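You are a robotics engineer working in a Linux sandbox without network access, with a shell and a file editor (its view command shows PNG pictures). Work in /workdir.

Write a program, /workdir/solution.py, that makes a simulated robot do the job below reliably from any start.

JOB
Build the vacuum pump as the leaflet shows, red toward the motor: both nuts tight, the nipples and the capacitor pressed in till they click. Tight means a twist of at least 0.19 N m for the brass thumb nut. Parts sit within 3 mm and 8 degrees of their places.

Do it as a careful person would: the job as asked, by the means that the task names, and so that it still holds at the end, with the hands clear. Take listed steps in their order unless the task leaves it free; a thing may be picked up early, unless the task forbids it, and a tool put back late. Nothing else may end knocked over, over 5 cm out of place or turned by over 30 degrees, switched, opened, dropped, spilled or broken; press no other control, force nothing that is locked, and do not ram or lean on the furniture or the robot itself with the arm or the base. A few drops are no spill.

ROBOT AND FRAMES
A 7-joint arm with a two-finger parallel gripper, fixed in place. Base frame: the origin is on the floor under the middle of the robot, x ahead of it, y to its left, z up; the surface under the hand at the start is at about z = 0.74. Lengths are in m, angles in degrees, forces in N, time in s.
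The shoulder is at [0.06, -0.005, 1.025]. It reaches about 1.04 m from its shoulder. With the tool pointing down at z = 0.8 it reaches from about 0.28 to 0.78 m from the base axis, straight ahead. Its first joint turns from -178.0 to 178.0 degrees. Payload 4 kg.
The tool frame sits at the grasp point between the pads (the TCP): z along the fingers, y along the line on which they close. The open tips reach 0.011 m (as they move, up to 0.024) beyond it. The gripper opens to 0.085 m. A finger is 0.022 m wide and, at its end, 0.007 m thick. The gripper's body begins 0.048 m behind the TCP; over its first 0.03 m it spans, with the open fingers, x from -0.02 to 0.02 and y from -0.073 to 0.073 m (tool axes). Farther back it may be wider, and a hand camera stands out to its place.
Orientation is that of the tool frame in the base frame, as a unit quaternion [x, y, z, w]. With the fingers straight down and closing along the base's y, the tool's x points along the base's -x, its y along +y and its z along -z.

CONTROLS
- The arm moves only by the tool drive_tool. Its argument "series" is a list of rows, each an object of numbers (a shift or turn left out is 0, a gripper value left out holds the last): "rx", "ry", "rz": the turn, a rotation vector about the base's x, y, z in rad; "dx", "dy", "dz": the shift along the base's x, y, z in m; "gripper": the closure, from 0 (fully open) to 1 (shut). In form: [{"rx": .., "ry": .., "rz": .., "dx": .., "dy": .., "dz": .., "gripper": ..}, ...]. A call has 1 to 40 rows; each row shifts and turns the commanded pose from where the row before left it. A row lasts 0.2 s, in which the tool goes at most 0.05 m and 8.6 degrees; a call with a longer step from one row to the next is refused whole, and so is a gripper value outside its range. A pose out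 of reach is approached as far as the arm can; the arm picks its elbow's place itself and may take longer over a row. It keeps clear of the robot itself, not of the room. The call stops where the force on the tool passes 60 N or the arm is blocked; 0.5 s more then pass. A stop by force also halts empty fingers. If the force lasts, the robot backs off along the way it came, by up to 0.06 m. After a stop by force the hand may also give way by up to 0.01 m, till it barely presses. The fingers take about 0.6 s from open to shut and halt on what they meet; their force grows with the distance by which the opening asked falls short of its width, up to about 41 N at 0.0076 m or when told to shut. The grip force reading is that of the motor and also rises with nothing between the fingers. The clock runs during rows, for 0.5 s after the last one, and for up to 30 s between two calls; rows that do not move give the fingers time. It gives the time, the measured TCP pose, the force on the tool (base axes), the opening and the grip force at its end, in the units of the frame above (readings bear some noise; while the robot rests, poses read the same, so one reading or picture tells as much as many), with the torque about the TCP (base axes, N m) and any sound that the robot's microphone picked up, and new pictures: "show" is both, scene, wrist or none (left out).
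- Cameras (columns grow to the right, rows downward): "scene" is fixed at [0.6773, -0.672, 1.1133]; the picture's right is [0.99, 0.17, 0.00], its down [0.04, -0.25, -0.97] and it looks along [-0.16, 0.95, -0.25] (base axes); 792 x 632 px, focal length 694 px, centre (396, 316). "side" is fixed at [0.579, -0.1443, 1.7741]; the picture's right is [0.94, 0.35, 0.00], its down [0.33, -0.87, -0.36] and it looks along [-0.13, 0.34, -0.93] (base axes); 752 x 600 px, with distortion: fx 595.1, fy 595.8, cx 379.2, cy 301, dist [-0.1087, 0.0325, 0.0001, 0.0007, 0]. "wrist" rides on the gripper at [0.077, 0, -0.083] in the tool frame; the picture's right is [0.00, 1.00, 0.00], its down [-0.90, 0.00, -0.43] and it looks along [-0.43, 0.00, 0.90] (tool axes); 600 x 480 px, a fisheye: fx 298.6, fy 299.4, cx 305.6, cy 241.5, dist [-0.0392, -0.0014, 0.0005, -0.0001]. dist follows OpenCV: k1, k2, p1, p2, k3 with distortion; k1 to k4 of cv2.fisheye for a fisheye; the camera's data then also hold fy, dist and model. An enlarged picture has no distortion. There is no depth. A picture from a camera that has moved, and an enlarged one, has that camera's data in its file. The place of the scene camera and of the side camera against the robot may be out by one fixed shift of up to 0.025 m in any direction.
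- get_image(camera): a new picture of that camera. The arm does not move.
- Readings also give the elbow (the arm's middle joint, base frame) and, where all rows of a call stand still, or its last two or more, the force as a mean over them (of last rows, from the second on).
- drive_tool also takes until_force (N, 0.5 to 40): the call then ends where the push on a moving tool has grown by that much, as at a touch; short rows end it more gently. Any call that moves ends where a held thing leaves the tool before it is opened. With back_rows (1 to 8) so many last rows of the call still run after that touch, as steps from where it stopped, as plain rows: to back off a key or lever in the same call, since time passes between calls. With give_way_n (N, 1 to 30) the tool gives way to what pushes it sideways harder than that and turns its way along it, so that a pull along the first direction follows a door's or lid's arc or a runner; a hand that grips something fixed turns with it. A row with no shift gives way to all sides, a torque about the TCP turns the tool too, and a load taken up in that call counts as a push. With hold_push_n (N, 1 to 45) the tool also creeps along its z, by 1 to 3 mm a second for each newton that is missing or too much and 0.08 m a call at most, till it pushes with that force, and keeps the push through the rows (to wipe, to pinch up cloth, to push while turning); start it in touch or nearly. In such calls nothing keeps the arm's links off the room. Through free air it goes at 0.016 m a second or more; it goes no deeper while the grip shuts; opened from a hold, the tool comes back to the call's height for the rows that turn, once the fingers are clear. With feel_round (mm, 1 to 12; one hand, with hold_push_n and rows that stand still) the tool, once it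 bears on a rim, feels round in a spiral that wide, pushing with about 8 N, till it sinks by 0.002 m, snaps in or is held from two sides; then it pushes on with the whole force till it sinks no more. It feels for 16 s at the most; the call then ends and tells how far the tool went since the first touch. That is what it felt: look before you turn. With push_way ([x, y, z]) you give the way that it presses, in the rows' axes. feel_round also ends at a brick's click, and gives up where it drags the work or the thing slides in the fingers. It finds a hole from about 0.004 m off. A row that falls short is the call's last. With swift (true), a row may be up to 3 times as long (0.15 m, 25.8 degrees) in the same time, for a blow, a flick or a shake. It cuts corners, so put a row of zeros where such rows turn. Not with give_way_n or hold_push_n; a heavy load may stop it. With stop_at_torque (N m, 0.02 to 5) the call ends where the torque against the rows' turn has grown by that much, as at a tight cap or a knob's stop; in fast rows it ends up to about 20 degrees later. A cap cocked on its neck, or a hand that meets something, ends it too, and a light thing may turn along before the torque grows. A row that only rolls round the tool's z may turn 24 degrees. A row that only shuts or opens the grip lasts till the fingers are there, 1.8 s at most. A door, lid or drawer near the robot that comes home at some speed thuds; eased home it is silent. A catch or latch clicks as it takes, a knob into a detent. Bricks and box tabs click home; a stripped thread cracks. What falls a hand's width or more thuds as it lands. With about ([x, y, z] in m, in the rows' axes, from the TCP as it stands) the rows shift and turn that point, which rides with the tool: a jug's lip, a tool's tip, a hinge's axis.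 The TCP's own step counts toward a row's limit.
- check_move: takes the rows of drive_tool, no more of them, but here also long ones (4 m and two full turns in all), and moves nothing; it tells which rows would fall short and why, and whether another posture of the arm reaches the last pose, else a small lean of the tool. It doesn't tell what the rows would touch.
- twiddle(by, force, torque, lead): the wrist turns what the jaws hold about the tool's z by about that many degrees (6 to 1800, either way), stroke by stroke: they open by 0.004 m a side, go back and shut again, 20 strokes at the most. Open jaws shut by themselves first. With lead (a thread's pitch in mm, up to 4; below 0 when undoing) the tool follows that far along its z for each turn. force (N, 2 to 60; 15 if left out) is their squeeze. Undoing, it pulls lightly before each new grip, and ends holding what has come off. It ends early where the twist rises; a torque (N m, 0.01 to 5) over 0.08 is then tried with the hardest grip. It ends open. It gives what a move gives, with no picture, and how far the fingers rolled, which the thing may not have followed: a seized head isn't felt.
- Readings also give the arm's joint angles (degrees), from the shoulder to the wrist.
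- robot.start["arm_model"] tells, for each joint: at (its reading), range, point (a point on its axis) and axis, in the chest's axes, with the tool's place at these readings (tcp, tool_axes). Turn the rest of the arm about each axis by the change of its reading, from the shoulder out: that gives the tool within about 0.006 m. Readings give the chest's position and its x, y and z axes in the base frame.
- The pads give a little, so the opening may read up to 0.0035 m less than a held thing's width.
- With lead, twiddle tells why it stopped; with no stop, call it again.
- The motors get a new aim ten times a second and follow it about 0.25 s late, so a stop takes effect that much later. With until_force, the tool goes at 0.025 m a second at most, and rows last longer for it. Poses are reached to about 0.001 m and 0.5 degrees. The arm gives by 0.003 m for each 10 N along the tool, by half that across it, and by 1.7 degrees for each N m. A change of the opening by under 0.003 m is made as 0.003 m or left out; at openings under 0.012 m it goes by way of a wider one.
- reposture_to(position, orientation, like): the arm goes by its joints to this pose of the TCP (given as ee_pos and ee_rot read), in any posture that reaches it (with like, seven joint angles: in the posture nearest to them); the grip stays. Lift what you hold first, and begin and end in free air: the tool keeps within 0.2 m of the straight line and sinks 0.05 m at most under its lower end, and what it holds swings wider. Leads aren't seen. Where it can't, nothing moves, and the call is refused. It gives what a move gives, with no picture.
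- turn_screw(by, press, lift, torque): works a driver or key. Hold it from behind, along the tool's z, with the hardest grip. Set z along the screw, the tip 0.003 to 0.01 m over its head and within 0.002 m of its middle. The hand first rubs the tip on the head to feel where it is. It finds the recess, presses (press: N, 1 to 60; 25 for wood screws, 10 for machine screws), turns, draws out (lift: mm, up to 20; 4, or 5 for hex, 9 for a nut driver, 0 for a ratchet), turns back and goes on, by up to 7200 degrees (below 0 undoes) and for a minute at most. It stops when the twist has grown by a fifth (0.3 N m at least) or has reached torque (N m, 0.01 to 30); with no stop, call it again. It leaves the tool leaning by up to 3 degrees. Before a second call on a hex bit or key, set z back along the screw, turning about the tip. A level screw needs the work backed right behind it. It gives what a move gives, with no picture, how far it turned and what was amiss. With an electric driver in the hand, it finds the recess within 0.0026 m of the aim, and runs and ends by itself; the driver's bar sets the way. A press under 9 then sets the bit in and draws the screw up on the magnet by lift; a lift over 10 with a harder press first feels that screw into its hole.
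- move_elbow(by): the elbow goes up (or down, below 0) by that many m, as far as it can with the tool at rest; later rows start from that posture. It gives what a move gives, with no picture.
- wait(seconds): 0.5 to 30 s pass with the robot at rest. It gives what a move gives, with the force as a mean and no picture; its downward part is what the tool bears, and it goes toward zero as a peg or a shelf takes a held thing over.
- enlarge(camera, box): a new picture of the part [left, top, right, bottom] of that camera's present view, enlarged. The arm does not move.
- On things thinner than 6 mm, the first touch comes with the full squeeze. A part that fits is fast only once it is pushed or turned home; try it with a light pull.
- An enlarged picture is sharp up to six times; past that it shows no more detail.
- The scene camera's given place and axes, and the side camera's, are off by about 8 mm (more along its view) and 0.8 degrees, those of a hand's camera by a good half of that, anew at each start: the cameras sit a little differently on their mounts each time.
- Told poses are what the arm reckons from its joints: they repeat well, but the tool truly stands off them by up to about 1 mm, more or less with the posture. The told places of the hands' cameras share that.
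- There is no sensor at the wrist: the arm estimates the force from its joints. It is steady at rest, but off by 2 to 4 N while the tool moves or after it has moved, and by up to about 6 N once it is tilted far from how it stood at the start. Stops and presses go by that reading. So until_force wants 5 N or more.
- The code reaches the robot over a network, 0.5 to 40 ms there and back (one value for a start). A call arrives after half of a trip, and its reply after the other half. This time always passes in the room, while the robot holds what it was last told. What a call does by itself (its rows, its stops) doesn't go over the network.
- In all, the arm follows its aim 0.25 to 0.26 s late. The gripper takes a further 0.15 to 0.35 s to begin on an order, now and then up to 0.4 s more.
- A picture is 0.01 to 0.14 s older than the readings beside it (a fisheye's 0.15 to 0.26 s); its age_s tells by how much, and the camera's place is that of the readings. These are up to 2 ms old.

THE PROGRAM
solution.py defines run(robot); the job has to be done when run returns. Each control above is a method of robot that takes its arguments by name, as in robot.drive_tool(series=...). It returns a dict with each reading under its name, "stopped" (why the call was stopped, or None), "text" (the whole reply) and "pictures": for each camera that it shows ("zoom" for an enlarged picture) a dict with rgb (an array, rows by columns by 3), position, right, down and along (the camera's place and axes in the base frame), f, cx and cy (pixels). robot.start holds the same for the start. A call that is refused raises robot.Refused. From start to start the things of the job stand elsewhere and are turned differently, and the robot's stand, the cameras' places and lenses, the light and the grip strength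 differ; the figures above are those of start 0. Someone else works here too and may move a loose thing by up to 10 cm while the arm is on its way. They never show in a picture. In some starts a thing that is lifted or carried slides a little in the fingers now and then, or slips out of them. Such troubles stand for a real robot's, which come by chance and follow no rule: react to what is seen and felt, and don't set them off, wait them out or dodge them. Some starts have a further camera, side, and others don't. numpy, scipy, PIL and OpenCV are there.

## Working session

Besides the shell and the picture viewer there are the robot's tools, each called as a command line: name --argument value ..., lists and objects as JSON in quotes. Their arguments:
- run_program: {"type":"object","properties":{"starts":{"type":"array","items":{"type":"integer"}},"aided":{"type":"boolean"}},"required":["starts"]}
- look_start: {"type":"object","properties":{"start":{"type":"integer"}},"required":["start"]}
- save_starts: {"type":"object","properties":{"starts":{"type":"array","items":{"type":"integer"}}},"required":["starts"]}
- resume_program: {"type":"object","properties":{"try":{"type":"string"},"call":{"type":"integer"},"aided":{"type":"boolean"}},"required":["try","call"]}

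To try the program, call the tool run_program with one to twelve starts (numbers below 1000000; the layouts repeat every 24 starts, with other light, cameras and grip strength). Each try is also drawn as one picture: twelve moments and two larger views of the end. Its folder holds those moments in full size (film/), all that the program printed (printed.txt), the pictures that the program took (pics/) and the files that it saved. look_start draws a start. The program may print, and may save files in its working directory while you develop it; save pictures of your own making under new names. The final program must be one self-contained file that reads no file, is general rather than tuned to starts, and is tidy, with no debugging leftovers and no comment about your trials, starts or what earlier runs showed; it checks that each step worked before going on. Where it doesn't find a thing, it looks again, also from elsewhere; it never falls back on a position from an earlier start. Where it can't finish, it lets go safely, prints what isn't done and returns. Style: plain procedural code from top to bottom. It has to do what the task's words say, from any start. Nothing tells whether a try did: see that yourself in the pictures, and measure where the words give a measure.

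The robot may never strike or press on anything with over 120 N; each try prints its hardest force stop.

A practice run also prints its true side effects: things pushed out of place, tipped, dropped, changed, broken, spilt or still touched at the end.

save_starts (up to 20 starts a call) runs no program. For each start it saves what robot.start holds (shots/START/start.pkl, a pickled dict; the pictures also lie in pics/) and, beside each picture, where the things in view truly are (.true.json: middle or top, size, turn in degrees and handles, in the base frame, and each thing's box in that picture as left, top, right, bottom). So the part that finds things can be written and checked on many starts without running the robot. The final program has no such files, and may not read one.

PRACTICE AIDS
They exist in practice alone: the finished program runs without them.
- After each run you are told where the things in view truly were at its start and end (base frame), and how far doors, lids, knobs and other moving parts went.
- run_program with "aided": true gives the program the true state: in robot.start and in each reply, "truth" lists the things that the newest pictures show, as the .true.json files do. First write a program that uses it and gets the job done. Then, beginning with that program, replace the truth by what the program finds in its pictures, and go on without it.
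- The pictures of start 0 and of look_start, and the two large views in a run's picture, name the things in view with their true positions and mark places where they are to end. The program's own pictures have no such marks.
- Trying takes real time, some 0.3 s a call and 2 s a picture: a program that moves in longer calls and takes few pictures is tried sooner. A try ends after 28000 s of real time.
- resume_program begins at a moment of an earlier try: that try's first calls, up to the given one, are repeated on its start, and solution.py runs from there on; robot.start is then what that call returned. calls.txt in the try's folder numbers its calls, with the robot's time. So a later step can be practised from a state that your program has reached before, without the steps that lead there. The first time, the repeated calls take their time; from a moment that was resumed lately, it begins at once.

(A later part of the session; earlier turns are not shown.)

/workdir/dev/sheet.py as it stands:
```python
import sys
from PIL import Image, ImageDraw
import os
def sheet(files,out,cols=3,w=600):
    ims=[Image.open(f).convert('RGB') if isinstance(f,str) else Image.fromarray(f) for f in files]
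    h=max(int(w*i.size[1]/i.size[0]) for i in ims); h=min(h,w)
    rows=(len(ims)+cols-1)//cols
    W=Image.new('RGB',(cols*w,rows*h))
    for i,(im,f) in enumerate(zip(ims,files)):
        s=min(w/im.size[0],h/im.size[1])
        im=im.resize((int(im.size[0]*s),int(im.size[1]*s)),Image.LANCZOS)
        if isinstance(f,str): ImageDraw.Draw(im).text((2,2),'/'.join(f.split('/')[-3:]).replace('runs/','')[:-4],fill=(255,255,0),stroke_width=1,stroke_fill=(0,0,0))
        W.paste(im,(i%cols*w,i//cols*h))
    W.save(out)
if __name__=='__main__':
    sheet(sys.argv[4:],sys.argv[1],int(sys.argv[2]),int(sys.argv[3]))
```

```bash
cd /workdir && head -75 runs/005_start4/printed.txt | cut -c1-150; python3 dev/sheet.py /tmp/a.png 4 500 runs/005_start4/pics/*zoom.png
```

```text
go [ 0.7  0.8 -0.1] [ 0.09  0.13 -0.08] None [42.4, 31.6, 30.9, 108.9, -22.4, 45.6, 20.7] [-0.5, 1.6, 1.0] 4.7
x0.1 [ 0.4  0.9 -0.1] [0.21 0.15 0.15] [-0.1, 1.7, -0.3] 0.0851 0.1 None
x0.2 [0.8 0.9 0.4] [0.23 0.04 0.15] [0.4, 1.2, 1.1] 0.0851 0.0 None
x0.3 [ 0.1  0.8 -0.4] [0.21 0.15 0.15] [-0.2, 2.2, 0.2] 0.0851 0.0 None
x0.4 [0.7 1.1 0.2] [0.21 0.15 0.15] [0.7, 1.9, 0.9] 0.0851 0.1 None
x0.5 [ 0.9  0.9 -0.5] [0.21 0.15 0.15] [1.7, 1.7, -0.2] 0.0851 0.1 None
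x0.6 [0.9 0.8 0. ] [0.21 0.15 0.15] [1.2, 2.4, -0.1] 0.0851 0.0 None
x0.7 [ 0.8  1.2 -0.4] [0.21 0.15 0.15] [0.4, 2.1, -0.4] 0.0851 0.1 None
x0.8 [0.6 0.8 0.1] [0.21 0.15 0.15] [0.2, 1.9, 0.6] 0.0851 0.1 None
x0.9 [ 0.9  1.2 -0.5] [0.21 0.15 0.15] [-0.5, 1.1, 0.9] 0.0851 0.0 None
x1.0 [ 1.   1.  -0.3] [0.21 0.15 0.15] [-0.1, 1.2, 1.0] 0.0851 0.0 None
x1.1 [1.1 1.  0.6] [0.21 0.15 0.15] [-0.1, 2.0, 1.3] 0.0851 0.2 None
x1.2 [1.5 1.3 0. ] [0.21 0.15 0.15] [-0.4, 1.9, 0.8] 0.0851 0.1 None
x1.3 [ 0.8  0.6 -0.8] [0.21 0.15 0.15] [0.4, 1.8, 1.0] 0.0851 0.0 None
x1.4 [1.8 0.8 0.3] [0.21 0.15 0.15] [1.0, 0.8, 0.5] 0.0851 0.1 None
x1.5 [ 1.6  0.9 -0.2] [0.21 0.15 0.15] [-0.1, 0.4, -0.1] 0.0851 0.1 None
x1.6 [ 1.5  0.8 -0.3] [0.21 0.15 0.15] [-0.7, 1.2, 0.8] 0.0851 0.1 None
x1.7 [1.8 0.9 0.2] [0.21 0.15 0.15] [0.2, 1.3, 1.3] 0.0851 0.1 None
x1.8 [ 2.1  1.  -0.4] [0.21 0.15 0.15] [-0.2, 2.5, 1.6] 0.0851 0.1 None
x1.9 [ 2.   0.8 -0.3] [0.21 0.15 0.15] [0.0, 2.0, 1.5] 0.0851 0.1 None
x2.0 [ 1.9  0.8 -0.7] [0.21 0.15 0.15] [1.0, 2.5, 1.1] 0.0851 0.1 None
rz0.1 [ 1.9  0.9 -0.5] [0.09 0.13 0.04] [0.2, 2.2, 0.3] 0.0851 0.0 None
rz0.2 [2.3 1.1 0.3] [0.23 0.04 0.17] [-0.1, 3.1, 1.0] 0.0851 0.0 None
rz0.3 [2.5 1.1 0.6] [0.23 0.04 0.15] [0.5, 1.9, -1.2] 0.0851 0.1 None
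rz0.4 [2.3 1.2 0.4] [0.23 0.04 0.39] [0.7, 3.8, -0.9] 0.0851 0.1 None
rz0.5 [2.3 1.2 0.5] [0.23 0.04 0.39] [1.1, 2.6, -1.2] 0.0851 0.0 None
rz0.6 [2.4 0.9 0.4] [ 0.64 -0.35  0.62] [0.7, 2.9, 0.5] 0.0851 0.1 None
rz0.7 [2.4 0.6 0.3] [ 0.74 -0.22  0.62] [0.2, 2.3, 1.0] 0.0851 0.1 None
rz0.8 [2.3 0.7 0.2] [ 0.64 -0.35  0.98] [0.0, 1.8, 0.4] 0.0851 0.0 None
rz0.9 [2.3 0.5 0.2] [ 1.17 -0.03  0.87] [-0.1, 2.5, 0.9] 0.0851 0.1 None
rz1.0 [2.4 0.6 0.3] [ 1.17 -0.03  0.87] [-0.7, 1.7, 1.5] 0.0851 0.1 None
rz1.1 [1.9 0.6 0. ] [ 1.17 -0.03  1.09] [-0.7, 0.9, 1.3] 0.0851 0.0 None
rz1.2 [2.3 1.  0. ] [ 1.17 -0.03  1.09] [-1.5, 1.4, 1.6] 0.0851 0.0 None
rz1.3 [ 2.1  0.9 -0.1] [1.04 0.07 1.32] [-1.0, 2.9, 0.2] 0.0851 0.2 None
rz1.4 [2.3 1.  0.1] [1.58 0.28 1.32] [-0.9, 2.0, 0.1] 0.0851 0.0 None
zz [2.1 0.8 0. ] [1.6  0.17 1.43] [-0.7, 2.2, 0.8] 0.0851 0.0 None
zz [ 2.5  1.  -0.1] [1.6  0.17 1.43] [0.3, 2.0, 1.0] 0.0851 0.0 None
zz [ 2.5  0.9 -0.3] [1.6  0.17 1.43] [0.0, 1.6, 0.7] 0.0851 0.1 None
zz [2.3 0.7 0.3] [1.6  0.17 1.43] [-0.4, 1.7, 1.6] 0.0851 0.0 None
zz [2.1 0.7 0.3] [1.6  0.17 1.43] [-0.4, 1.9, 2.3] 0.0851 0.0 None
zz [2.5 0.9 0.1] [1.47 0.26 1.45] [-0.3, 1.2, 1.9] 0.0851 0.1 None
zz [2.3 0.8 0.1] [1.47 0.26 1.45] [0.1, 1.2, 1.8] 0.0851 0.1 None
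go [ 0.2 -0.5 -0.1] [ 0.06 -0.34 -0.12] None [18.0, 38.4, 29.0, 94.9, -22.5, 52.3, 40.8] [-0.8, 2.5, -0.7] 64.6
go [-0.3 -0.   0. ] [ 0.25 -0.03  0.14] None [30.8, 45.0, 52.3, 95.3, -40.4, 60.4, -34.3] [-0.3, 1.9, 0.2] 67.5
g0 [-0.5 -0.1  0.3] [ 2.500e-01  4.000e-02 -8.856e+01] [-0.2, 1.8, 0.1] 0.0851 0.0 None
g0.2 [-0.4 -0.1  0.4] [ 2.500e-01  4.000e-02 -8.856e+01] [-0.1, 1.7, 0.1] 0.0683 0.1 None
g0.35 [-0.4 -0.1  0.3] [ 2.500e-01  4.000e-02 -8.856e+01] [0.0, 1.7, 0.0] 0.0552 0.1 None
g0.5 [-0.4 -0.1  0.4] [ 2.500e-01  4.000e-02 -8.856e+01] [-0.1, 1.9, 0.1] 0.0423 0.0 None
g0.7 [-0.4 -0.1  0.3] [ 2.500e-01  4.000e-02 -8.856e+01] [-0.2, 1.7, 0.1] 0.0252 0.1 None
g0.8 [-0.4 -0.1  0.4] [ 2.500e-01  4.000e-02 -8.856e+01] [-0.3, 1.8, 0.2] 0.0171 0.0 None
g0.9 [-0.4 -0.1  0.3] [ 2.500e-01  4.000e-02 -8.856e+01] [-0.2, 1.8, 0.1] 0.0084 0.1 None
g1 [-0.4 -0.1  0.4] [ 2.500e-01  4.000e-02 -8.856e+01] [-0.2, 1.8, 0.0] 0.0 37.1 None
go [-0.6  1.  -0.8] [-0.47  0.03  0.04] None [44.8, 36.4, 28.3, 113.5, -27.1, 37.0, 21.1] [0.8, 1.3, 0.7] 79.2
g1 [-0.2  0.5 -0.7] [-0.47  0.03 -0.19] [1.1, 1.3, 0.9] 0.0 37.4 None
touch [ -0.6  -0.3 -25.9] [-0.47  0.03 -0.19] [-0.7, 2.6, 1.4] 0.0 36.7 stopped in row 16: the force on the tool changed by as much as was asked; the 
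clock: 83.5
ee_pos: [0.4294, 0.1697, 0.7741]
ee_rot: [0.985, 0.172, -0.001, 0.004]
ft_force: [-0.7, 2.6, 1.4]
ft_torque: [-0.39, -0.04, 0.22]
finger_gap: 0.0
finger_force: 36.7
joint angles: [42.6, 39.2, 25.6, 114.3, -29.3, 33.1, 22.8]
elbow: [0.262, 0.177, 1.3489]
joints allow a turn about the tool's z of: [230.0, -240.0]
chest position: [0.0001, 0.0, 1.0248]
chest axes: [[1.0, 0.0, 0.0], [0.0, 1.0, 0.0], [0.0, 0.0, 1.0]]
stopped in row 16: the force on the tool changed by as much as was asked; the commanded pose now lies on the row's line, as far along as the tool got
zero [ -0.3   0.1 -25.9] [-0.47  0.03 -0.19] [-0.7, 3.1, 1.3] 0.0 36.6 None
up [  0.2   0.3 -10.6] [-0.47  0.03 -0.19] [-0.1, 1.4, -0.3] 0.0 36.9 None
g0.8 [ -0.6   0.1 -11.5] [-0.47  0.03 -0.19] [-0.1, 2.1, 0.2] 0.0168 0.1 None
touch [ -0.3  -0.3 -25.6] [-0.36  0.05 -0.19] [-0.2, 1.6, 2.1] 0.0168 0.0 stopped in row 10: the force on the tool changed by as much as was asked; th
zero [ -0.2  -0.2 -25.5] [-0.47  0.03 -0.19] [-0.3, 1.7, 1.9] 0.0168 0.0 None
up [  0.3   0.1 -10. ] [-0.34 -0.06 -0.19] [-0.3, 2.4, -0.9] 0.0168 0.0 None
g0.7 [  0.1   0.  -11.3] [-0.45 -0.08 -0.19] [0.1, 2.1, -0.8] 0.026 0.1 None
```

View /tmp/a.png

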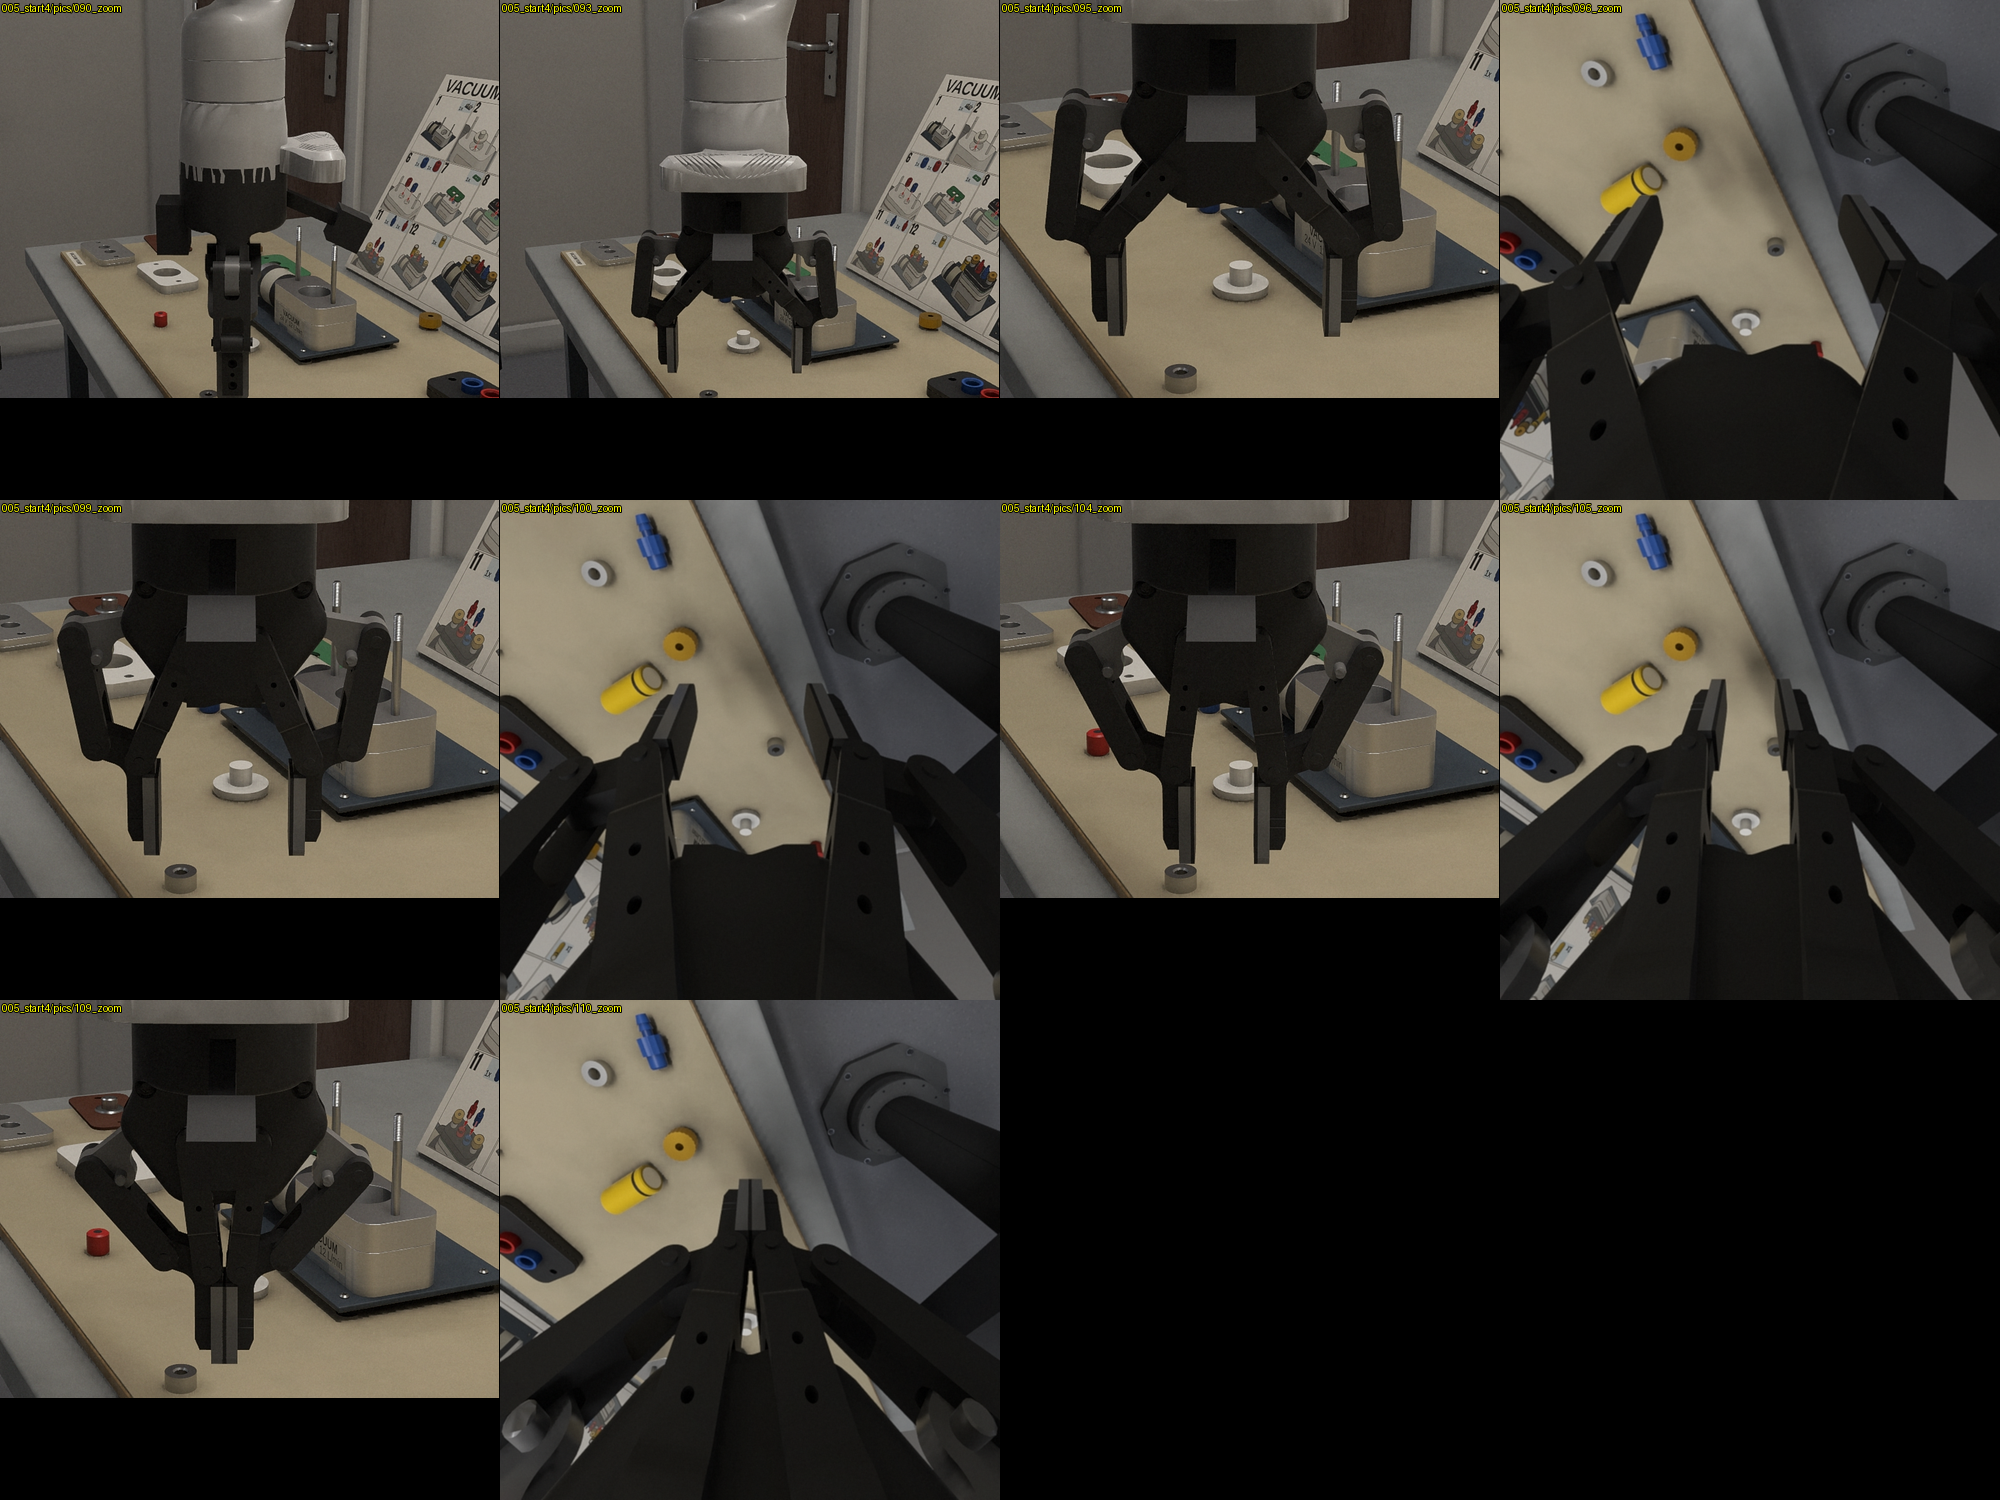

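```bash
mkdir -p /workdir/src && cd /workdir && cat > src/a_head.py <<'E'
"""Builds the vacuum pump of the leaflet.

Lengths are in mm and poses are 4 x 4 matrices in the base frame. Every part has a small solid
model whose edges are fitted to enlarged pictures of the hand camera: on the bench, in the
fingers, and again on the pump, to see that it sits.
"""
import cv2
import numpy as np
from scipy.spatial.transform import Rotation

UP = np.array([0.0, 0.0, 1.0])


# ---------------------------------------------------------------- poses

def unit(v):
    v = np.asarray(v, float)
    return v / np.maximum(np.linalg.norm(v, axis=-1, keepdims=True), 1e-9)


def pose_of(position=(0, 0, 0), axes=np.eye(3)):
    pose = np.eye(4)
    pose[:3, :3], pose[:3, 3] = axes, position
    return pose


def shift(x=0.0, y=0.0, z=0.0):
    return pose_of((x, y, z))


def turn(axis, degrees):
    return pose_of(axes=Rotation.from_euler(axis, degrees, degrees=True).as_matrix())


def twist(six):
    """The pose made of a shift and a rotation vector."""
    return pose_of(six[:3], Rotation.from_rotvec(six[3:]).as_matrix())


def inverse(pose):
    return pose_of(-pose[:3, 3] @ pose[:3, :3], pose[:3, :3].T)


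def apply(pose, points):
    return np.asarray(points, float) @ pose[:3, :3].T + pose[:3, 3]


def rotation_between(start, end):
    return Rotation.from_matrix(end[:3, :3] @ start[:3, :3].T).as_rotvec()


def angle(a, b):
    return np.degrees(np.arccos(np.clip(unit(a) @ unit(b), -1, 1)))


def heading(v):
    return np.degrees(np.arctan2(v[1], v[0]))


def wrap(degrees):
    return (degrees + 180) % 360 - 180


def hand_down(yaw, pitch=0.0, roll=0.0):
    """The tool pointing down with its camera toward yaw; a positive pitch raises the camera."""
    return turn("z", yaw) @ turn("x", 180 + roll) @ turn("y", pitch)


E
cat > src/c_fit.py <<'E'
# ---------------------------------------------------------------- what a model looks like

def core_distance(shape, points):
    local = np.abs(points[..., :2] - shape["at"]) - shape["core"]
    return np.hypot(np.maximum(local[..., 0], 0), np.maximum(local[..., 1], 0))


def inside(shapes, points, margin=0.0):
    """Which points lie in the material, by more than the margin."""
    result = np.zeros(points.shape[:-1], bool)
    for shape in shapes:
        local = points if shape["frame"] is None else apply(inverse(shape["frame"]), points)
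        radii, heights = shape["profile"][:, 0], shape["profile"][:, 1]
        gap = -margin if shape["cut"] else margin
        near = (local[..., 2] > heights[0] + gap) & (local[..., 2] < heights[-1] - gap)
        near &= result if shape["cut"] else ~result
        some = local[near]
        hit = core_distance(shape, some) < np.interp(some[:, 2], heights, radii) - gap
        result[near] = hit != shape["cut"]
    return result


def ring(shape, radius, height, step):
    """Points and tangents round a shape at one height."""
    a, b = shape["core"]
    count = max(3, int(np.pi / 2 * radius / step))
    points, normals = [], []
    for quarter, (sx, sy) in enumerate([(1, 1), (-1, 1), (-1, -1), (1, -1)]):
        angles = (quarter + (np.arange(count) + 0.5) / count) * np.pi / 2
        out = np.c_[np.cos(angles), np.sin(angles)]
        side = np.round([-np.sin(quarter * np.pi / 2), np.cos(quarter * np.pi / 2)])
        length = 2 * (b if quarter % 2 else a)
        along = (np.arange(int(length / step)) + 0.5) * length / max(int(length / step), 1)
        corner = np.array([sx * a, sy * b])
        points += [corner + radius * out, corner + radius * side + np.outer(along, [-side[1], side[0]])]
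        normals += [out, np.tile(side, (len(along), 1))]
    points, normals = np.vstack(points) + shape["at"], np.vstack(normals)
    flat = np.zeros(len(points))
    return np.c_[points, flat + height], np.c_[-normals[:, 1], normals[:, 0], flat]


def flanks(shape, eye, step):
    """The lines along which a shape's wall turns away from the eye."""
    lines = []
    for index, ((r0, z0, _), (r1, z1, _)) in enumerate(zip(shape["profile"], shape["profile"][1:])):
        if shape["cut"] or z1 - z0 < 3:
            continue
        share = (np.arange(int((z1 - z0) / step) + 1) + 0.5) / (int((z1 - z0) / step) + 1)
        for signs in [(1, 1), (-1, 1), (-1, -1), (1, -1)] if shape["core"].any() else [(0, 0)]:
            centre = shape["at"] + shape["core"] * signs
            away = eye[:2] - centre
            cosine = (r0 + (r1 - r0) * (eye[2] - z0) / (z1 - z0)) / max(np.linalg.norm(away), 1e-6)
            for side in (-1, 1) if abs(cosine) < 1 else ():
                phi = np.arctan2(away[1], away[0]) + side * np.arccos(cosine)
                out = np.array([np.cos(phi), np.sin(phi)])
                if (out * signs >= 0).all():
                    low, high = np.r_[centre + r0 * out, z0], np.r_[centre + r1 * out, z1]
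                    lines.append((low + np.outer(share, high - low),
                                  np.tile(unit(high - low), (len(share), 1)), 50 + index))
    return lines


def outline(model, eye):
    """The model's edges that an eye in the model's frame sees: points, tangents, edge numbers."""
    points, tangents, numbers = [], [], []
    for count, shape in enumerate(model["shapes"]):
        frame = np.eye(4) if shape["frame"] is None else shape["frame"]
        if "rings" not in shape:
            shape["rings"] = [ring(shape, r, z, min(model["step"], 0.3 * (r + shape["core"][1]))) + (index,)
                              for index, (r, z, drawn) in enumerate(shape["profile"]) if drawn]
        for line, along, index in shape["rings"] + flanks(shape, apply(inverse(frame), eye), model["step"]):
            points.append(apply(frame, line))
            tangents.append(along @ frame[:3, :3].T)
            numbers.append(np.full(len(line), 100 * count + index))
    points, tangents, numbers = np.vstack(points), np.vstack(tangents), np.concatenate(numbers)
    steps = np.geomspace(0.3, 2 * model["radius"], 22)
    rays = points[:, None] + unit(eye - points)[:, None] * steps[:, None]
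    seen = ~inside(model["shapes"], rays, 0.04).any(axis=1)
    return points[seen], tangents[seen], numbers[seen]


def project(view, points):
    local = apply(inverse(view["camera"]), points)
    return local[..., :2] / np.maximum(local[..., 2:], 1.0) * view["f"] + view["centre"]


def sample(image, pixels):
    """The image's values at rows of pixel places."""
    pixels = np.asarray(pixels, np.float32)
    return cv2.remap(image, pixels[..., 0], pixels[..., 1], cv2.INTER_LINEAR, borderMode=cv2.BORDER_REPLICATE)


def in_sight(view, points, others=()):
    """Which points lie in the picture, hidden neither by the hand nor by other (model, pose) pairs."""
    pixels = project(view, points)
    seen = ((pixels > 4) & (pixels < np.array(view["rgb"].shape[1::-1]) - 5)).all(axis=1)
    to_tool = inverse(view["tool"])
    eye, local = apply(to_tool, view["camera"][:3, 3]), apply(to_tool, points)
    for frame, half in finger_boxes(view["gap"]):
        start = apply(frame, eye)
        way = apply(frame, local) - start + 1e-9
        first, second = (-half - 0.5 - start) / way, (half + 0.5 - start) / way
        enter, leave = np.minimum(first, second).max(axis=1), np.maximum(first, second).min(axis=1)
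        seen &= ~((enter < leave) & (enter < 1) & (leave > 0))
    for model, pose in others:
        local = apply(inverse(pose), points)
        way = unit(apply(inverse(pose), view["camera"][:3, 3]) - local)
        rays = local[:, None] + way[:, None] * np.r_[0.3:10:0.8, 10:140:3][:, None]
        seen &= ~inside(model["shapes"], rays, -0.2).any(axis=1)
    return seen


def edges_in_view(view, model, pose, others=()):
    points, tangents, numbers = outline(model, apply(inverse(pose), view["camera"][:3, 3]))
    seen = in_sight(view, apply(pose, points), others)
    return points[seen], tangents[seen], numbers[seen]


def edge_pixels(view, pose, points, tangents):
    """Where model edges lie in the picture, and their normals there."""
    pixels = project(view, apply(pose, points))
    along = unit(project(view, apply(pose, points + 0.05 * tangents)) - pixels)
    return pixels, np.c_[along[:, 1], -along[:, 0]]


def mm_per_pixel(view, point):
    return apply(inverse(view["camera"]), point)[2] / view["f"]


# ---------------------------------------------------------------- fitting models to pictures

def find_steps(view, pixels, normals, reach):
    """The three clearest colour steps along each normal: their offsets in pixels and their worth (0..1)."""
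    offsets = np.arange(-int(reach) - 2, int(reach) + 3)
    line = pixels[:, None] + normals[:, None] * offsets[:, None]
    along = np.c_[-normals[:, 1], normals[:, 0]][:, None]
    left, middle, right = (sample(view["tone"], line + side * along) for side in (-2, 0, 2))
    profile = (left + middle + right) / 3
    across = np.linalg.norm(profile[:, 2:] - profile[:, :-2], axis=2) / 2
    lengthwise = np.linalg.norm(right - left, axis=2)[:, 2:-2] / 4
    before, peak, after = across[:, :-2], across[:, 1:-1], across[:, 2:]
    is_peak = (peak > before) & (peak >= after) & (lengthwise < 0.4 * peak + view["grain"])
    worth = is_peak * peak ** 3 / (peak ** 3 + (2.5 * view["grain"] + 0.3) ** 3)
    worth *= (peak / (peak.max(axis=1, keepdims=True) + 1e-6)) ** 0.3
    place = offsets[2:-2] + np.clip((after - before) / (2 * (2 * peak - before - after) + 1e-6), -0.5, 0.5)
    best = np.argsort(-worth, axis=1)[:, :3]
    return np.take_along_axis(place, best, 1), np.take_along_axis(worth, best, 1)


def nearest_steps(places, worth, moved, spread):
    """For each edge point: how far off its most fitting step is, and how much that step counts."""
    off = places - moved[:, None]
    weight = worth / (1 + (off / spread) ** 2) ** 2
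    pick = (np.arange(len(off)), weight.argmax(axis=1))
    return off[pick], weight[pick]


def pixel_rates(view, world, normals, frame):
    """How edge points move along their normals, in pixels, with a small twist in the given frame."""
    local = apply(inverse(view["camera"]), world)
    rate = np.c_[normals, -(normals * local[:, :2]).sum(axis=1) / local[:, 2]] * view["f"] / local[:, 2:]
    rate = rate @ view["camera"][:3, :3].T @ frame[:3, :3]
    return np.c_[rate, np.cross(apply(inverse(frame), world), rate)]


def solve_steps(rates, places, worth, reach, stiffness, drift):
    """The small change that lays the edges on the steps, held by a spring toward the first guess."""
    change = np.zeros(rates.shape[1])
    for share in (1.0, 0.7, 0.5, 0.4, 0.3, 0.25):
        spread = np.maximum(share * reach, 1.2)
        moved = rates @ change
        off, weight = nearest_steps(places, worth, moved, spread[:, None])
        weighted = rates.T * weight / spread ** 2
        change = np.linalg.solve(weighted @ rates + np.diag(stiffness), weighted @ (off + moved) - stiffness * drift)
    return change


def fit(views, model, pose, slack, reaches=(2.0, 1.0, 0.5), others=(), axes=np.eye(3)):
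    """Refines a pose. slack: how far it may be off along (mm) and about (degrees) the given axes."""
    stiffness = 1 / np.r_[slack[:3], np.radians(slack[3:])] ** 2
    drift = np.zeros(6)
    for reach in reaches:
        frame = pose_of(apply(pose, model["middle"]), axes)
        found = []
        for view in views:
            points, tangents, _ = edges_in_view(view, model, pose, others)
            if len(points) > 5:
                pixels, normals = edge_pixels(view, pose, points, tangents)
                span = np.clip(reach / mm_per_pixel(view, frame[:3, 3]), 3, 60)
                found.append((pixel_rates(view, apply(pose, points), normals, frame),
                              *find_steps(view, pixels, normals, span), np.full(len(points), span)))
        if found:
            change = solve_steps(*map(np.concatenate, zip(*found)), stiffness, drift)
            drift += change
            pose = frame @ twist(change) @ inverse(frame) @ pose
    return pose


def edge_support(views, model, pose, others=()):
    """The share of the model's visible edges that the pictures show."""
    hits = [np.zeros(5)]
    for view in views:
        points, tangents, _ = edges_in_view(view, model, pose, others)
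        if len(points) > 5:
            near = max(1.3, model["play"] / mm_per_pixel(view, pose[:3, 3]))
            places, worth = find_steps(view, *edge_pixels(view, pose, points, tangents), min(near, 20) + 3)
            hits.append((worth * (np.abs(places) < near)).max(axis=1))
    return np.concatenate(hits).mean()


def make_view(picture, tool, gap, mount):
    """A picture with its camera. mount is the correction of the camera's told place, in the tool frame."""
    told = pose_of(1000 * np.array(picture["position"]), np.c_[picture["right"], picture["down"], picture["along"]])
    rgb = np.asarray(picture["rgb"]).astype(np.float32)
    tone = 100 * np.log(cv2.GaussianBlur(rgb, (0, 0), 0.9) + 60)
    grain = np.median(np.linalg.norm(tone[::3, 2:] - tone[::3, :-2], axis=2)) / 2
    return {"rgb": rgb, "tone": tone, "grain": grain, "f": picture["f"], "told": told, "tool": tool, "gap": gap,
            "centre": np.array([picture["cx"], picture["cy"]]) - 0.5, "camera": tool @ mount @ inverse(tool) @ told}


def fit_mount(views, model, pose, mount, reaches):
    """Finds how the camera truly sits on the hand, together with the pose of a thing that stands level."""
    slack = np.r_[20, 20, 20, np.radians([0.05, 0.05, 10]), 5, 5, 5, np.radians([1, 1, 1])]
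    for reach in reaches:
        frame = pose_of(apply(pose, model["middle"]))
        found = []
        for view in views:
            points, tangents, _ = edges_in_view(view, model, pose)
            pixels, normals = edge_pixels(view, pose, points, tangents)
            span = max(3, reach / mm_per_pixel(view, frame[:3, 3]))
            world = apply(pose, points)
            rates = np.c_[pixel_rates(view, world, normals, frame), -pixel_rates(view, world, normals, view["tool"])]
            found.append((rates, *find_steps(view, pixels, normals, span), np.full(len(points), span)))
        change = solve_steps(*map(np.concatenate, zip(*found)), 1 / slack ** 2, np.zeros(12))
        pose = frame @ twist(change[:6]) @ inverse(frame) @ pose
        mount = twist(change[6:]) @ mount
        for view in views:
            view["camera"] = view["tool"] @ mount @ inverse(view["tool"]) @ view["told"]
    return pose, mount


E
cat > src/b_models.py <<'E'
# ---------------------------------------------------------------- the parts and the hand

def solid(profile, at=(0, 0), core=(0, 0), cut=False, frame=None):
    """A profile of (radius, height) swept round a point, or round a rectangle of half sizes core.

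    A third number 0 marks a corner of the profile that pictures do not show as a line.
    """
    rows = np.array([(tuple(row) + (1,))[:3] for row in profile], float)
    rows[:, 1] += 1e-4 * np.arange(len(rows))
    return {"profile": rows, "at": np.array(at, float), "core": np.array(core, float), "cut": cut, "frame": frame}


def hole(profile, at=(0, 0)):
    return solid(profile, at, cut=True)


def plate(thickness, bore=3.5):
    return [solid([(12, 0), (12, thickness)], core=(38, 15))] + [
        hole([(bore, 0), (bore, thickness)], (x, 0)) for x in (-STUD, STUD)]


def make_model(shapes, height, radius, step, play=0.25):
    return {"shapes": shapes, "height": height, "radius": radius, "step": step, "play": play,
            "middle": np.array([0, 0, height / 2])}


STUD, PORT, DECK = 38.0, 13.0, 58.0
SOCKET = (-84.0, 51.0)
MODELS = {
 "body": make_model([
    solid([(0.5, 6, 0), (0.5, 10)], (-35, 16), (88.5, 58.5)),
    solid([(12, 10, 0), (12, DECK)], core=(38, 15)),
    hole([(17.7, DECK - 18, 0), (17.7, DECK)]),
    solid([(3, DECK, 0), (3, 116.5, 0), (2.1, 118)], (-STUD, 0)),
    solid([(3, DECK, 0), (3, 116.5, 0), (2.1, 118)], (STUD, 0)),
    solid([(15.5, 10, 0), (15.5, 24)], SOCKET),
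    hole([(13, 11, 0), (13, 24)], SOCKET),
    solid([(22, 50, 0), (22, 72), (22, 96), (22, 108), (22, 118, 0), (18, 122, 0)], frame=shift(z=33) @ turn("y", -90)),
    solid([(3.7, DECK - 18, 0), (3.7, DECK - 12), (2.5, DECK - 10)]),
 ], 118, 110, 3),
 "piston": make_model([solid([(17, 0), (17, 6), (7, 6, 0), (7, 18)])], 18, 17, 1.2),
 "diaphragm": make_model(plate(2) + [solid([(11, 2, 0), (11, 3.5), (6, 3.5, 0), (6, 13), (5.3, 14)])], 14, 55, 2),
 "chamber plate": make_model(plate(12) + [hole([(18, 0), (18, 12)])], 12, 55, 2),
 "valve plate": make_model(plate(10) + [hole([(3, 0, 0), (3, 4), (8, 4, 0), (8, 10)], (x, 0)) for x in (-PORT, PORT)], 10, 55, 2),
 "valve": make_model([solid([(6.5, 0, 0), (7.5, 1), (7.5, 14), (6.5, 15), (3, 15)])], 15, 10, 0.8),
 "gasket": make_model(plate(2) + [hole([(8.5, 0), (8.5, 2)], (x, 0)) for x in (-PORT, PORT)], 2, 55, 2),
 "head": make_model(plate(14) + [solid([(9, 14), (9, 21)], (x, 0)) for x in (-PORT, PORT)] +
                    [hole([(6.3, 10, 0), (6.3, 20), (7.3, 21)], (x, 0)) for x in (-PORT, PORT)], 21, 55, 2),
 "collar": make_model([solid([(8.5, 0), (8.5, 9)]), hole([(4.2, 0, 0), (3.5, 1), (3.5, 8), (4.2, 9)])], 9, 10, 0.8),
 "nut": make_model([solid([(12.2, 0), (12.2, 14)]), hole([(3.2, 0), (3.2, 14)])], 14, 14, 1),
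 "nipple": make_model([solid([(5, 0), (6, 1), (6, 10), (7.8, 10), (7.8, 21), (3.2, 21), (3.2, 24), (4.3, 24), (3.3, 28), (4.3, 28), (3, 33)])], 33, 17, 0.8),
 "capacitor": make_model([solid([(11, 0), (12.5, 1.5), (12.5, 36), (12.5, 39), (12.5, 44), (11.5, 45), (9.5, 45)])], 45, 25, 1.2),
}


def tip_reach(gap):
    """How far the fingertips stand beyond the TCP at this opening."""
    return np.sqrt(57.15 ** 2 - (gap / 2 - 6) ** 2) - 32.75


def box(xs, ys, zs):
    """A box along the tool's axes: the pose that takes tool points into it, and its half sizes."""
    bounds = np.array([xs, ys, zs], float)
    return pose_of(-bounds.mean(axis=1)), np.abs(bounds[:, 1] - bounds[:, 0]) / 2


def link(start, end, half_width, half_thickness):
    """A box between two points (y, z) of the tool's middle plane."""
    way, middle = np.subtract(end, start), np.add(end, start) / 2
    return (inverse(shift(0, *middle) @ turn("x", heading(way))),
            np.array([half_width, np.linalg.norm(way) / 2 + half_thickness, half_thickness]))


def finger_boxes(gap):
    tip, boxes = tip_reach(gap), []
    for side in (-1, 1):
        y = gap / 2
        boxes += [box((-11, 11), (side * y, side * (y + 7)), (tip - 38, tip)),
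                  box((-9, 9), (side * (y + 6), side * (y + 14.5)), (tip - 44, tip - 6.5)),
                  link((side * (y + 7), tip - 45), (side * (y + 25), tip - 52), 14, 7),
                  link((side * (y + 7), tip - 45), (side * 12.7, -77), 19.5, 6),
                  link((side * (y + 25), tip - 52), (side * (62 + 0.07 * gap), -80), 14, 8)]
    return boxes


E
cat > dev/lib.py <<'E'
import glob,json,os,sys,time,pickle
from PIL import Image
for _f in sorted(glob.glob('/workdir/src/*.py')): exec(compile(open(_f).read(),_f,'exec'))
sys.path.insert(0,'/workdir/dev')
from sheet import sheet
CAM0=pose_of((76.4,0.9,-83),np.c_[[0,1,0],[-.9026,0,-.4305],[-.4305,0,.9026]])
def load_raw(png,mount=np.eye(4),tool=None,gap=85):
    j=json.load(open(png[:-4]+'.json')); j['rgb']=np.array(Image.open(png).convert('RGB'))
    if tool is None: tool=pose_of(1000*np.array(j['position']),np.c_[j['right'],j['down'],j['along']])@inverse(CAM0)
    return make_view(j,tool,gap,mount)
def overlay(view,items,scale=1,others=(),gain=1.0):
    im=np.clip(view['rgb']*gain,0,255).astype(np.uint8)
    if scale!=1: im=cv2.resize(im,None,fx=scale,fy=scale,interpolation=cv2.INTER_CUBIC)
    im=np.ascontiguousarray(im)
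    for model,pose in items:
        p,t,n=edges_in_view(view,model,pose,others)
        for u in (project(view,apply(pose,p))+.5)*scale-.5:
            cv2.circle(im,(int(u[0]*16),int(u[1]*16)),14,(0,255,0),-1,cv2.LINE_AA,4)
    return im
def six(T): return np.round(np.r_[T[:3,3],np.degrees(Rotation.from_matrix(T[:3,:3]).as_rotvec())],2)
np.set_printoptions(suppress=True,linewidth=160)
def ring_report(pairs,model,reach=.8,xy=False):
    acc={}
    for view,pose in pairs:
        p,t,n=edges_in_view(view,model,pose)
        px,nr=edge_pixels(view,pose,p,t); span=max(3,reach/mm_per_pixel(view,pose[:3,3]))
        pl,w=find_steps(view,px,nr,span); R=pixel_rates(view,apply(pose,p),nr,pose)[:,:3]
        for k in np.unique(n):
            m=n==k; sh=model['shapes'][k//100]; F=np.eye(4) if sh['frame'] is None else sh['frame']
            l=apply(inverse(F),p[m]); d=l[:,:2]-sh['at']; o=unit(np.c_[d-np.clip(d,-sh['core'],sh['core']),np.zeros(m.sum())])
            r=R[m]@F[:3,:3]
            acc.setdefault(k,[]).append((np.c_[(r*o).sum(1),r[:,2],r[:,0],r[:,1]],pl[m],w[m],np.full(m.sum(),span)))
    for k,v in sorted(acc.items()):
        J,pl,w,sp=map(np.concatenate,zip(*v))
        c=solve_steps(J,pl,w,sp,np.array([.1,.1]+[.1 if xy else 1e6]*2),np.zeros(4))
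        off,wt=nearest_steps(pl,w,J@c,2.0)
        pr=model['shapes'][k//100]['profile'][k%50]
        print('  %4d n=%4d r %.2f->%.2f z %.2f->%.2f'%(k,len(J),pr[0],pr[0]+c[0],pr[1],pr[1]+c[1]),np.round(c[2:],2) if xy else '','support %.2f'%wt.mean())
E
cat > /tmp/t1.py <<'E'
exec(open('/workdir/dev/lib.py').read())
F=sorted(glob.glob('/workdir/runs/003_start4/pics/*zoom.png'))
V=[load_raw(f) for f in F[:9]]
M=MODELS['body']; P=shift(515,313,750)@turn('z',-45)@shift(35,-16,0)
t=time.time()
P,mount=fit_mount(V,M,P,np.eye(4),(10,8,6,4,3,2,1.5,1,1))
print(time.time()-t,six(P),six(mount),[round(edge_support([v],M,P),2) for v in V],V[0]['grain'])
Ps=[fit([v],M,P,(5,5,5,.05,.05,2),(1,1)) for v in V]
for q in Ps: print(six(inverse(P)@q))
ring_report([(v,P) for v in V],M,2,True)
pickle.dump((P,mount),open('/tmp/m4.pkl','wb'))
sheet([overlay(V[i],[(M,P)],1.5) for i in (0,3)],'/tmp/a.png',2,900)
E
python3 /tmp/t1.py
```

```text
0.6570899486541748 [530.65 277.86 752.86  -0.51  -0.08 -42.02] [-2.09 -1.43 -2.03  0.18  0.84 -3.05] [np.float64(0.16), np.float64(0.48), np.float64(0.32), np.float64(0.36), np.float64(0.57), np.float64(0.51), np.float64(0.56), np.float64(0.41), np.float64(0.54)] 0.3711896
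[ 0.12  0.09 -0.06  0.01  0.03 -0.54]
[ 0.89 -0.51 -1.48 -0.06  0.07 -0.57]
[ 1.62  0.39 -1.91 -0.02 -0.01  0.55]
[ 0.13  0.87 -0.43 -0.   -0.    0.07]
[-0.06  0.22  0.9   0.04  0.04  0.11]
[-0.1   0.03  1.7  -0.06 -0.04 -0.06]
[-0.1  -0.11 -0.83 -0.08 -0.01  0.22]
[ 0.59  0.33 -0.22 -0.11 -0.01  0.48]
[-0.9   0.11  0.48  0.02  0.02  0.2 ]
     1 n=1534 r 0.50->0.40 z 10.00->10.43 [ 0.15 -0.16] support 0.57
    50 n=  22 r 0.50->0.68 z 6.00->6.00 [-0.45  0.15] support 0.60
   101 n= 822 r 12.00->12.02 z 58.00->57.37 [-0.12  0.02] support 0.55
   150 n= 220 r 12.00->12.00 z 10.00->10.00 [-0.22  0.12] support 0.50
   201 n= 322 r 17.70->17.65 z 58.00->58.18 [-0.18  0.01] support 0.60
   302 n= 180 r 2.10->1.69 z 118.00->118.61 [0.18 0.49] support 0.17
   350 n= 360 r 3.00->2.61 z 58.00->58.00 [-0.5 -0.1] support 0.43
   402 n= 180 r 2.10->1.99 z 118.00->118.00 [-0.26  0.55] support 0.20
   450 n= 360 r 3.00->2.70 z 58.00->58.00 [ 0.73 -0.35] support 0.43
   501 n= 288 r 15.50->15.24 z 24.00->25.06 [-0.28  0.7 ] support 0.52
   550 n=  90 r 15.50->15.51 z 10.00->10.00 [0.21 1.17] support 0.60
   601 n= 216 r 13.00->13.05 z 24.00->23.43 [0.09 0.39] support 0.50
   701 n= 193 r 22.00->22.51 z 72.00->72.00 [-0.35  0.14] support 0.08
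   702 n= 195 r 22.00->22.26 z 96.00->94.82 [ 0.37 -0.25] support 0.09
   703 n= 195 r 22.00->21.97 z 108.00->106.70 [-1.49  0.21] support 0.12
   750 n= 128 r 22.00->22.41 z 50.00->50.00 [-1.09  0.07] support 0.55
   751 n= 162 r 22.00->22.45 z 72.00->72.00 [-0.89  0.13] support 0.64
   752 n=  90 r 22.00->22.03 z 96.00->96.00 [-0.19 -0.05] support 0.55
   753 n=  72 r 22.00->22.18 z 108.00->108.00 [-0.7   0.22] support 0.44
   754 n=  36 r 22.00->22.09 z 118.00->118.09 [-1.31  0.23] support 0.12
   801 n= 180 r 3.70->3.64 z 46.00->47.21 [-0.2   0.04] support 0.50
   802 n= 180 r 2.50->2.67 z 48.00->48.56 [0.37 0.5 ] support 0.47
   850 n=  54 r 3.70->3.48 z 40.00->40.00 [-0.01  0.25] support 0.52
```

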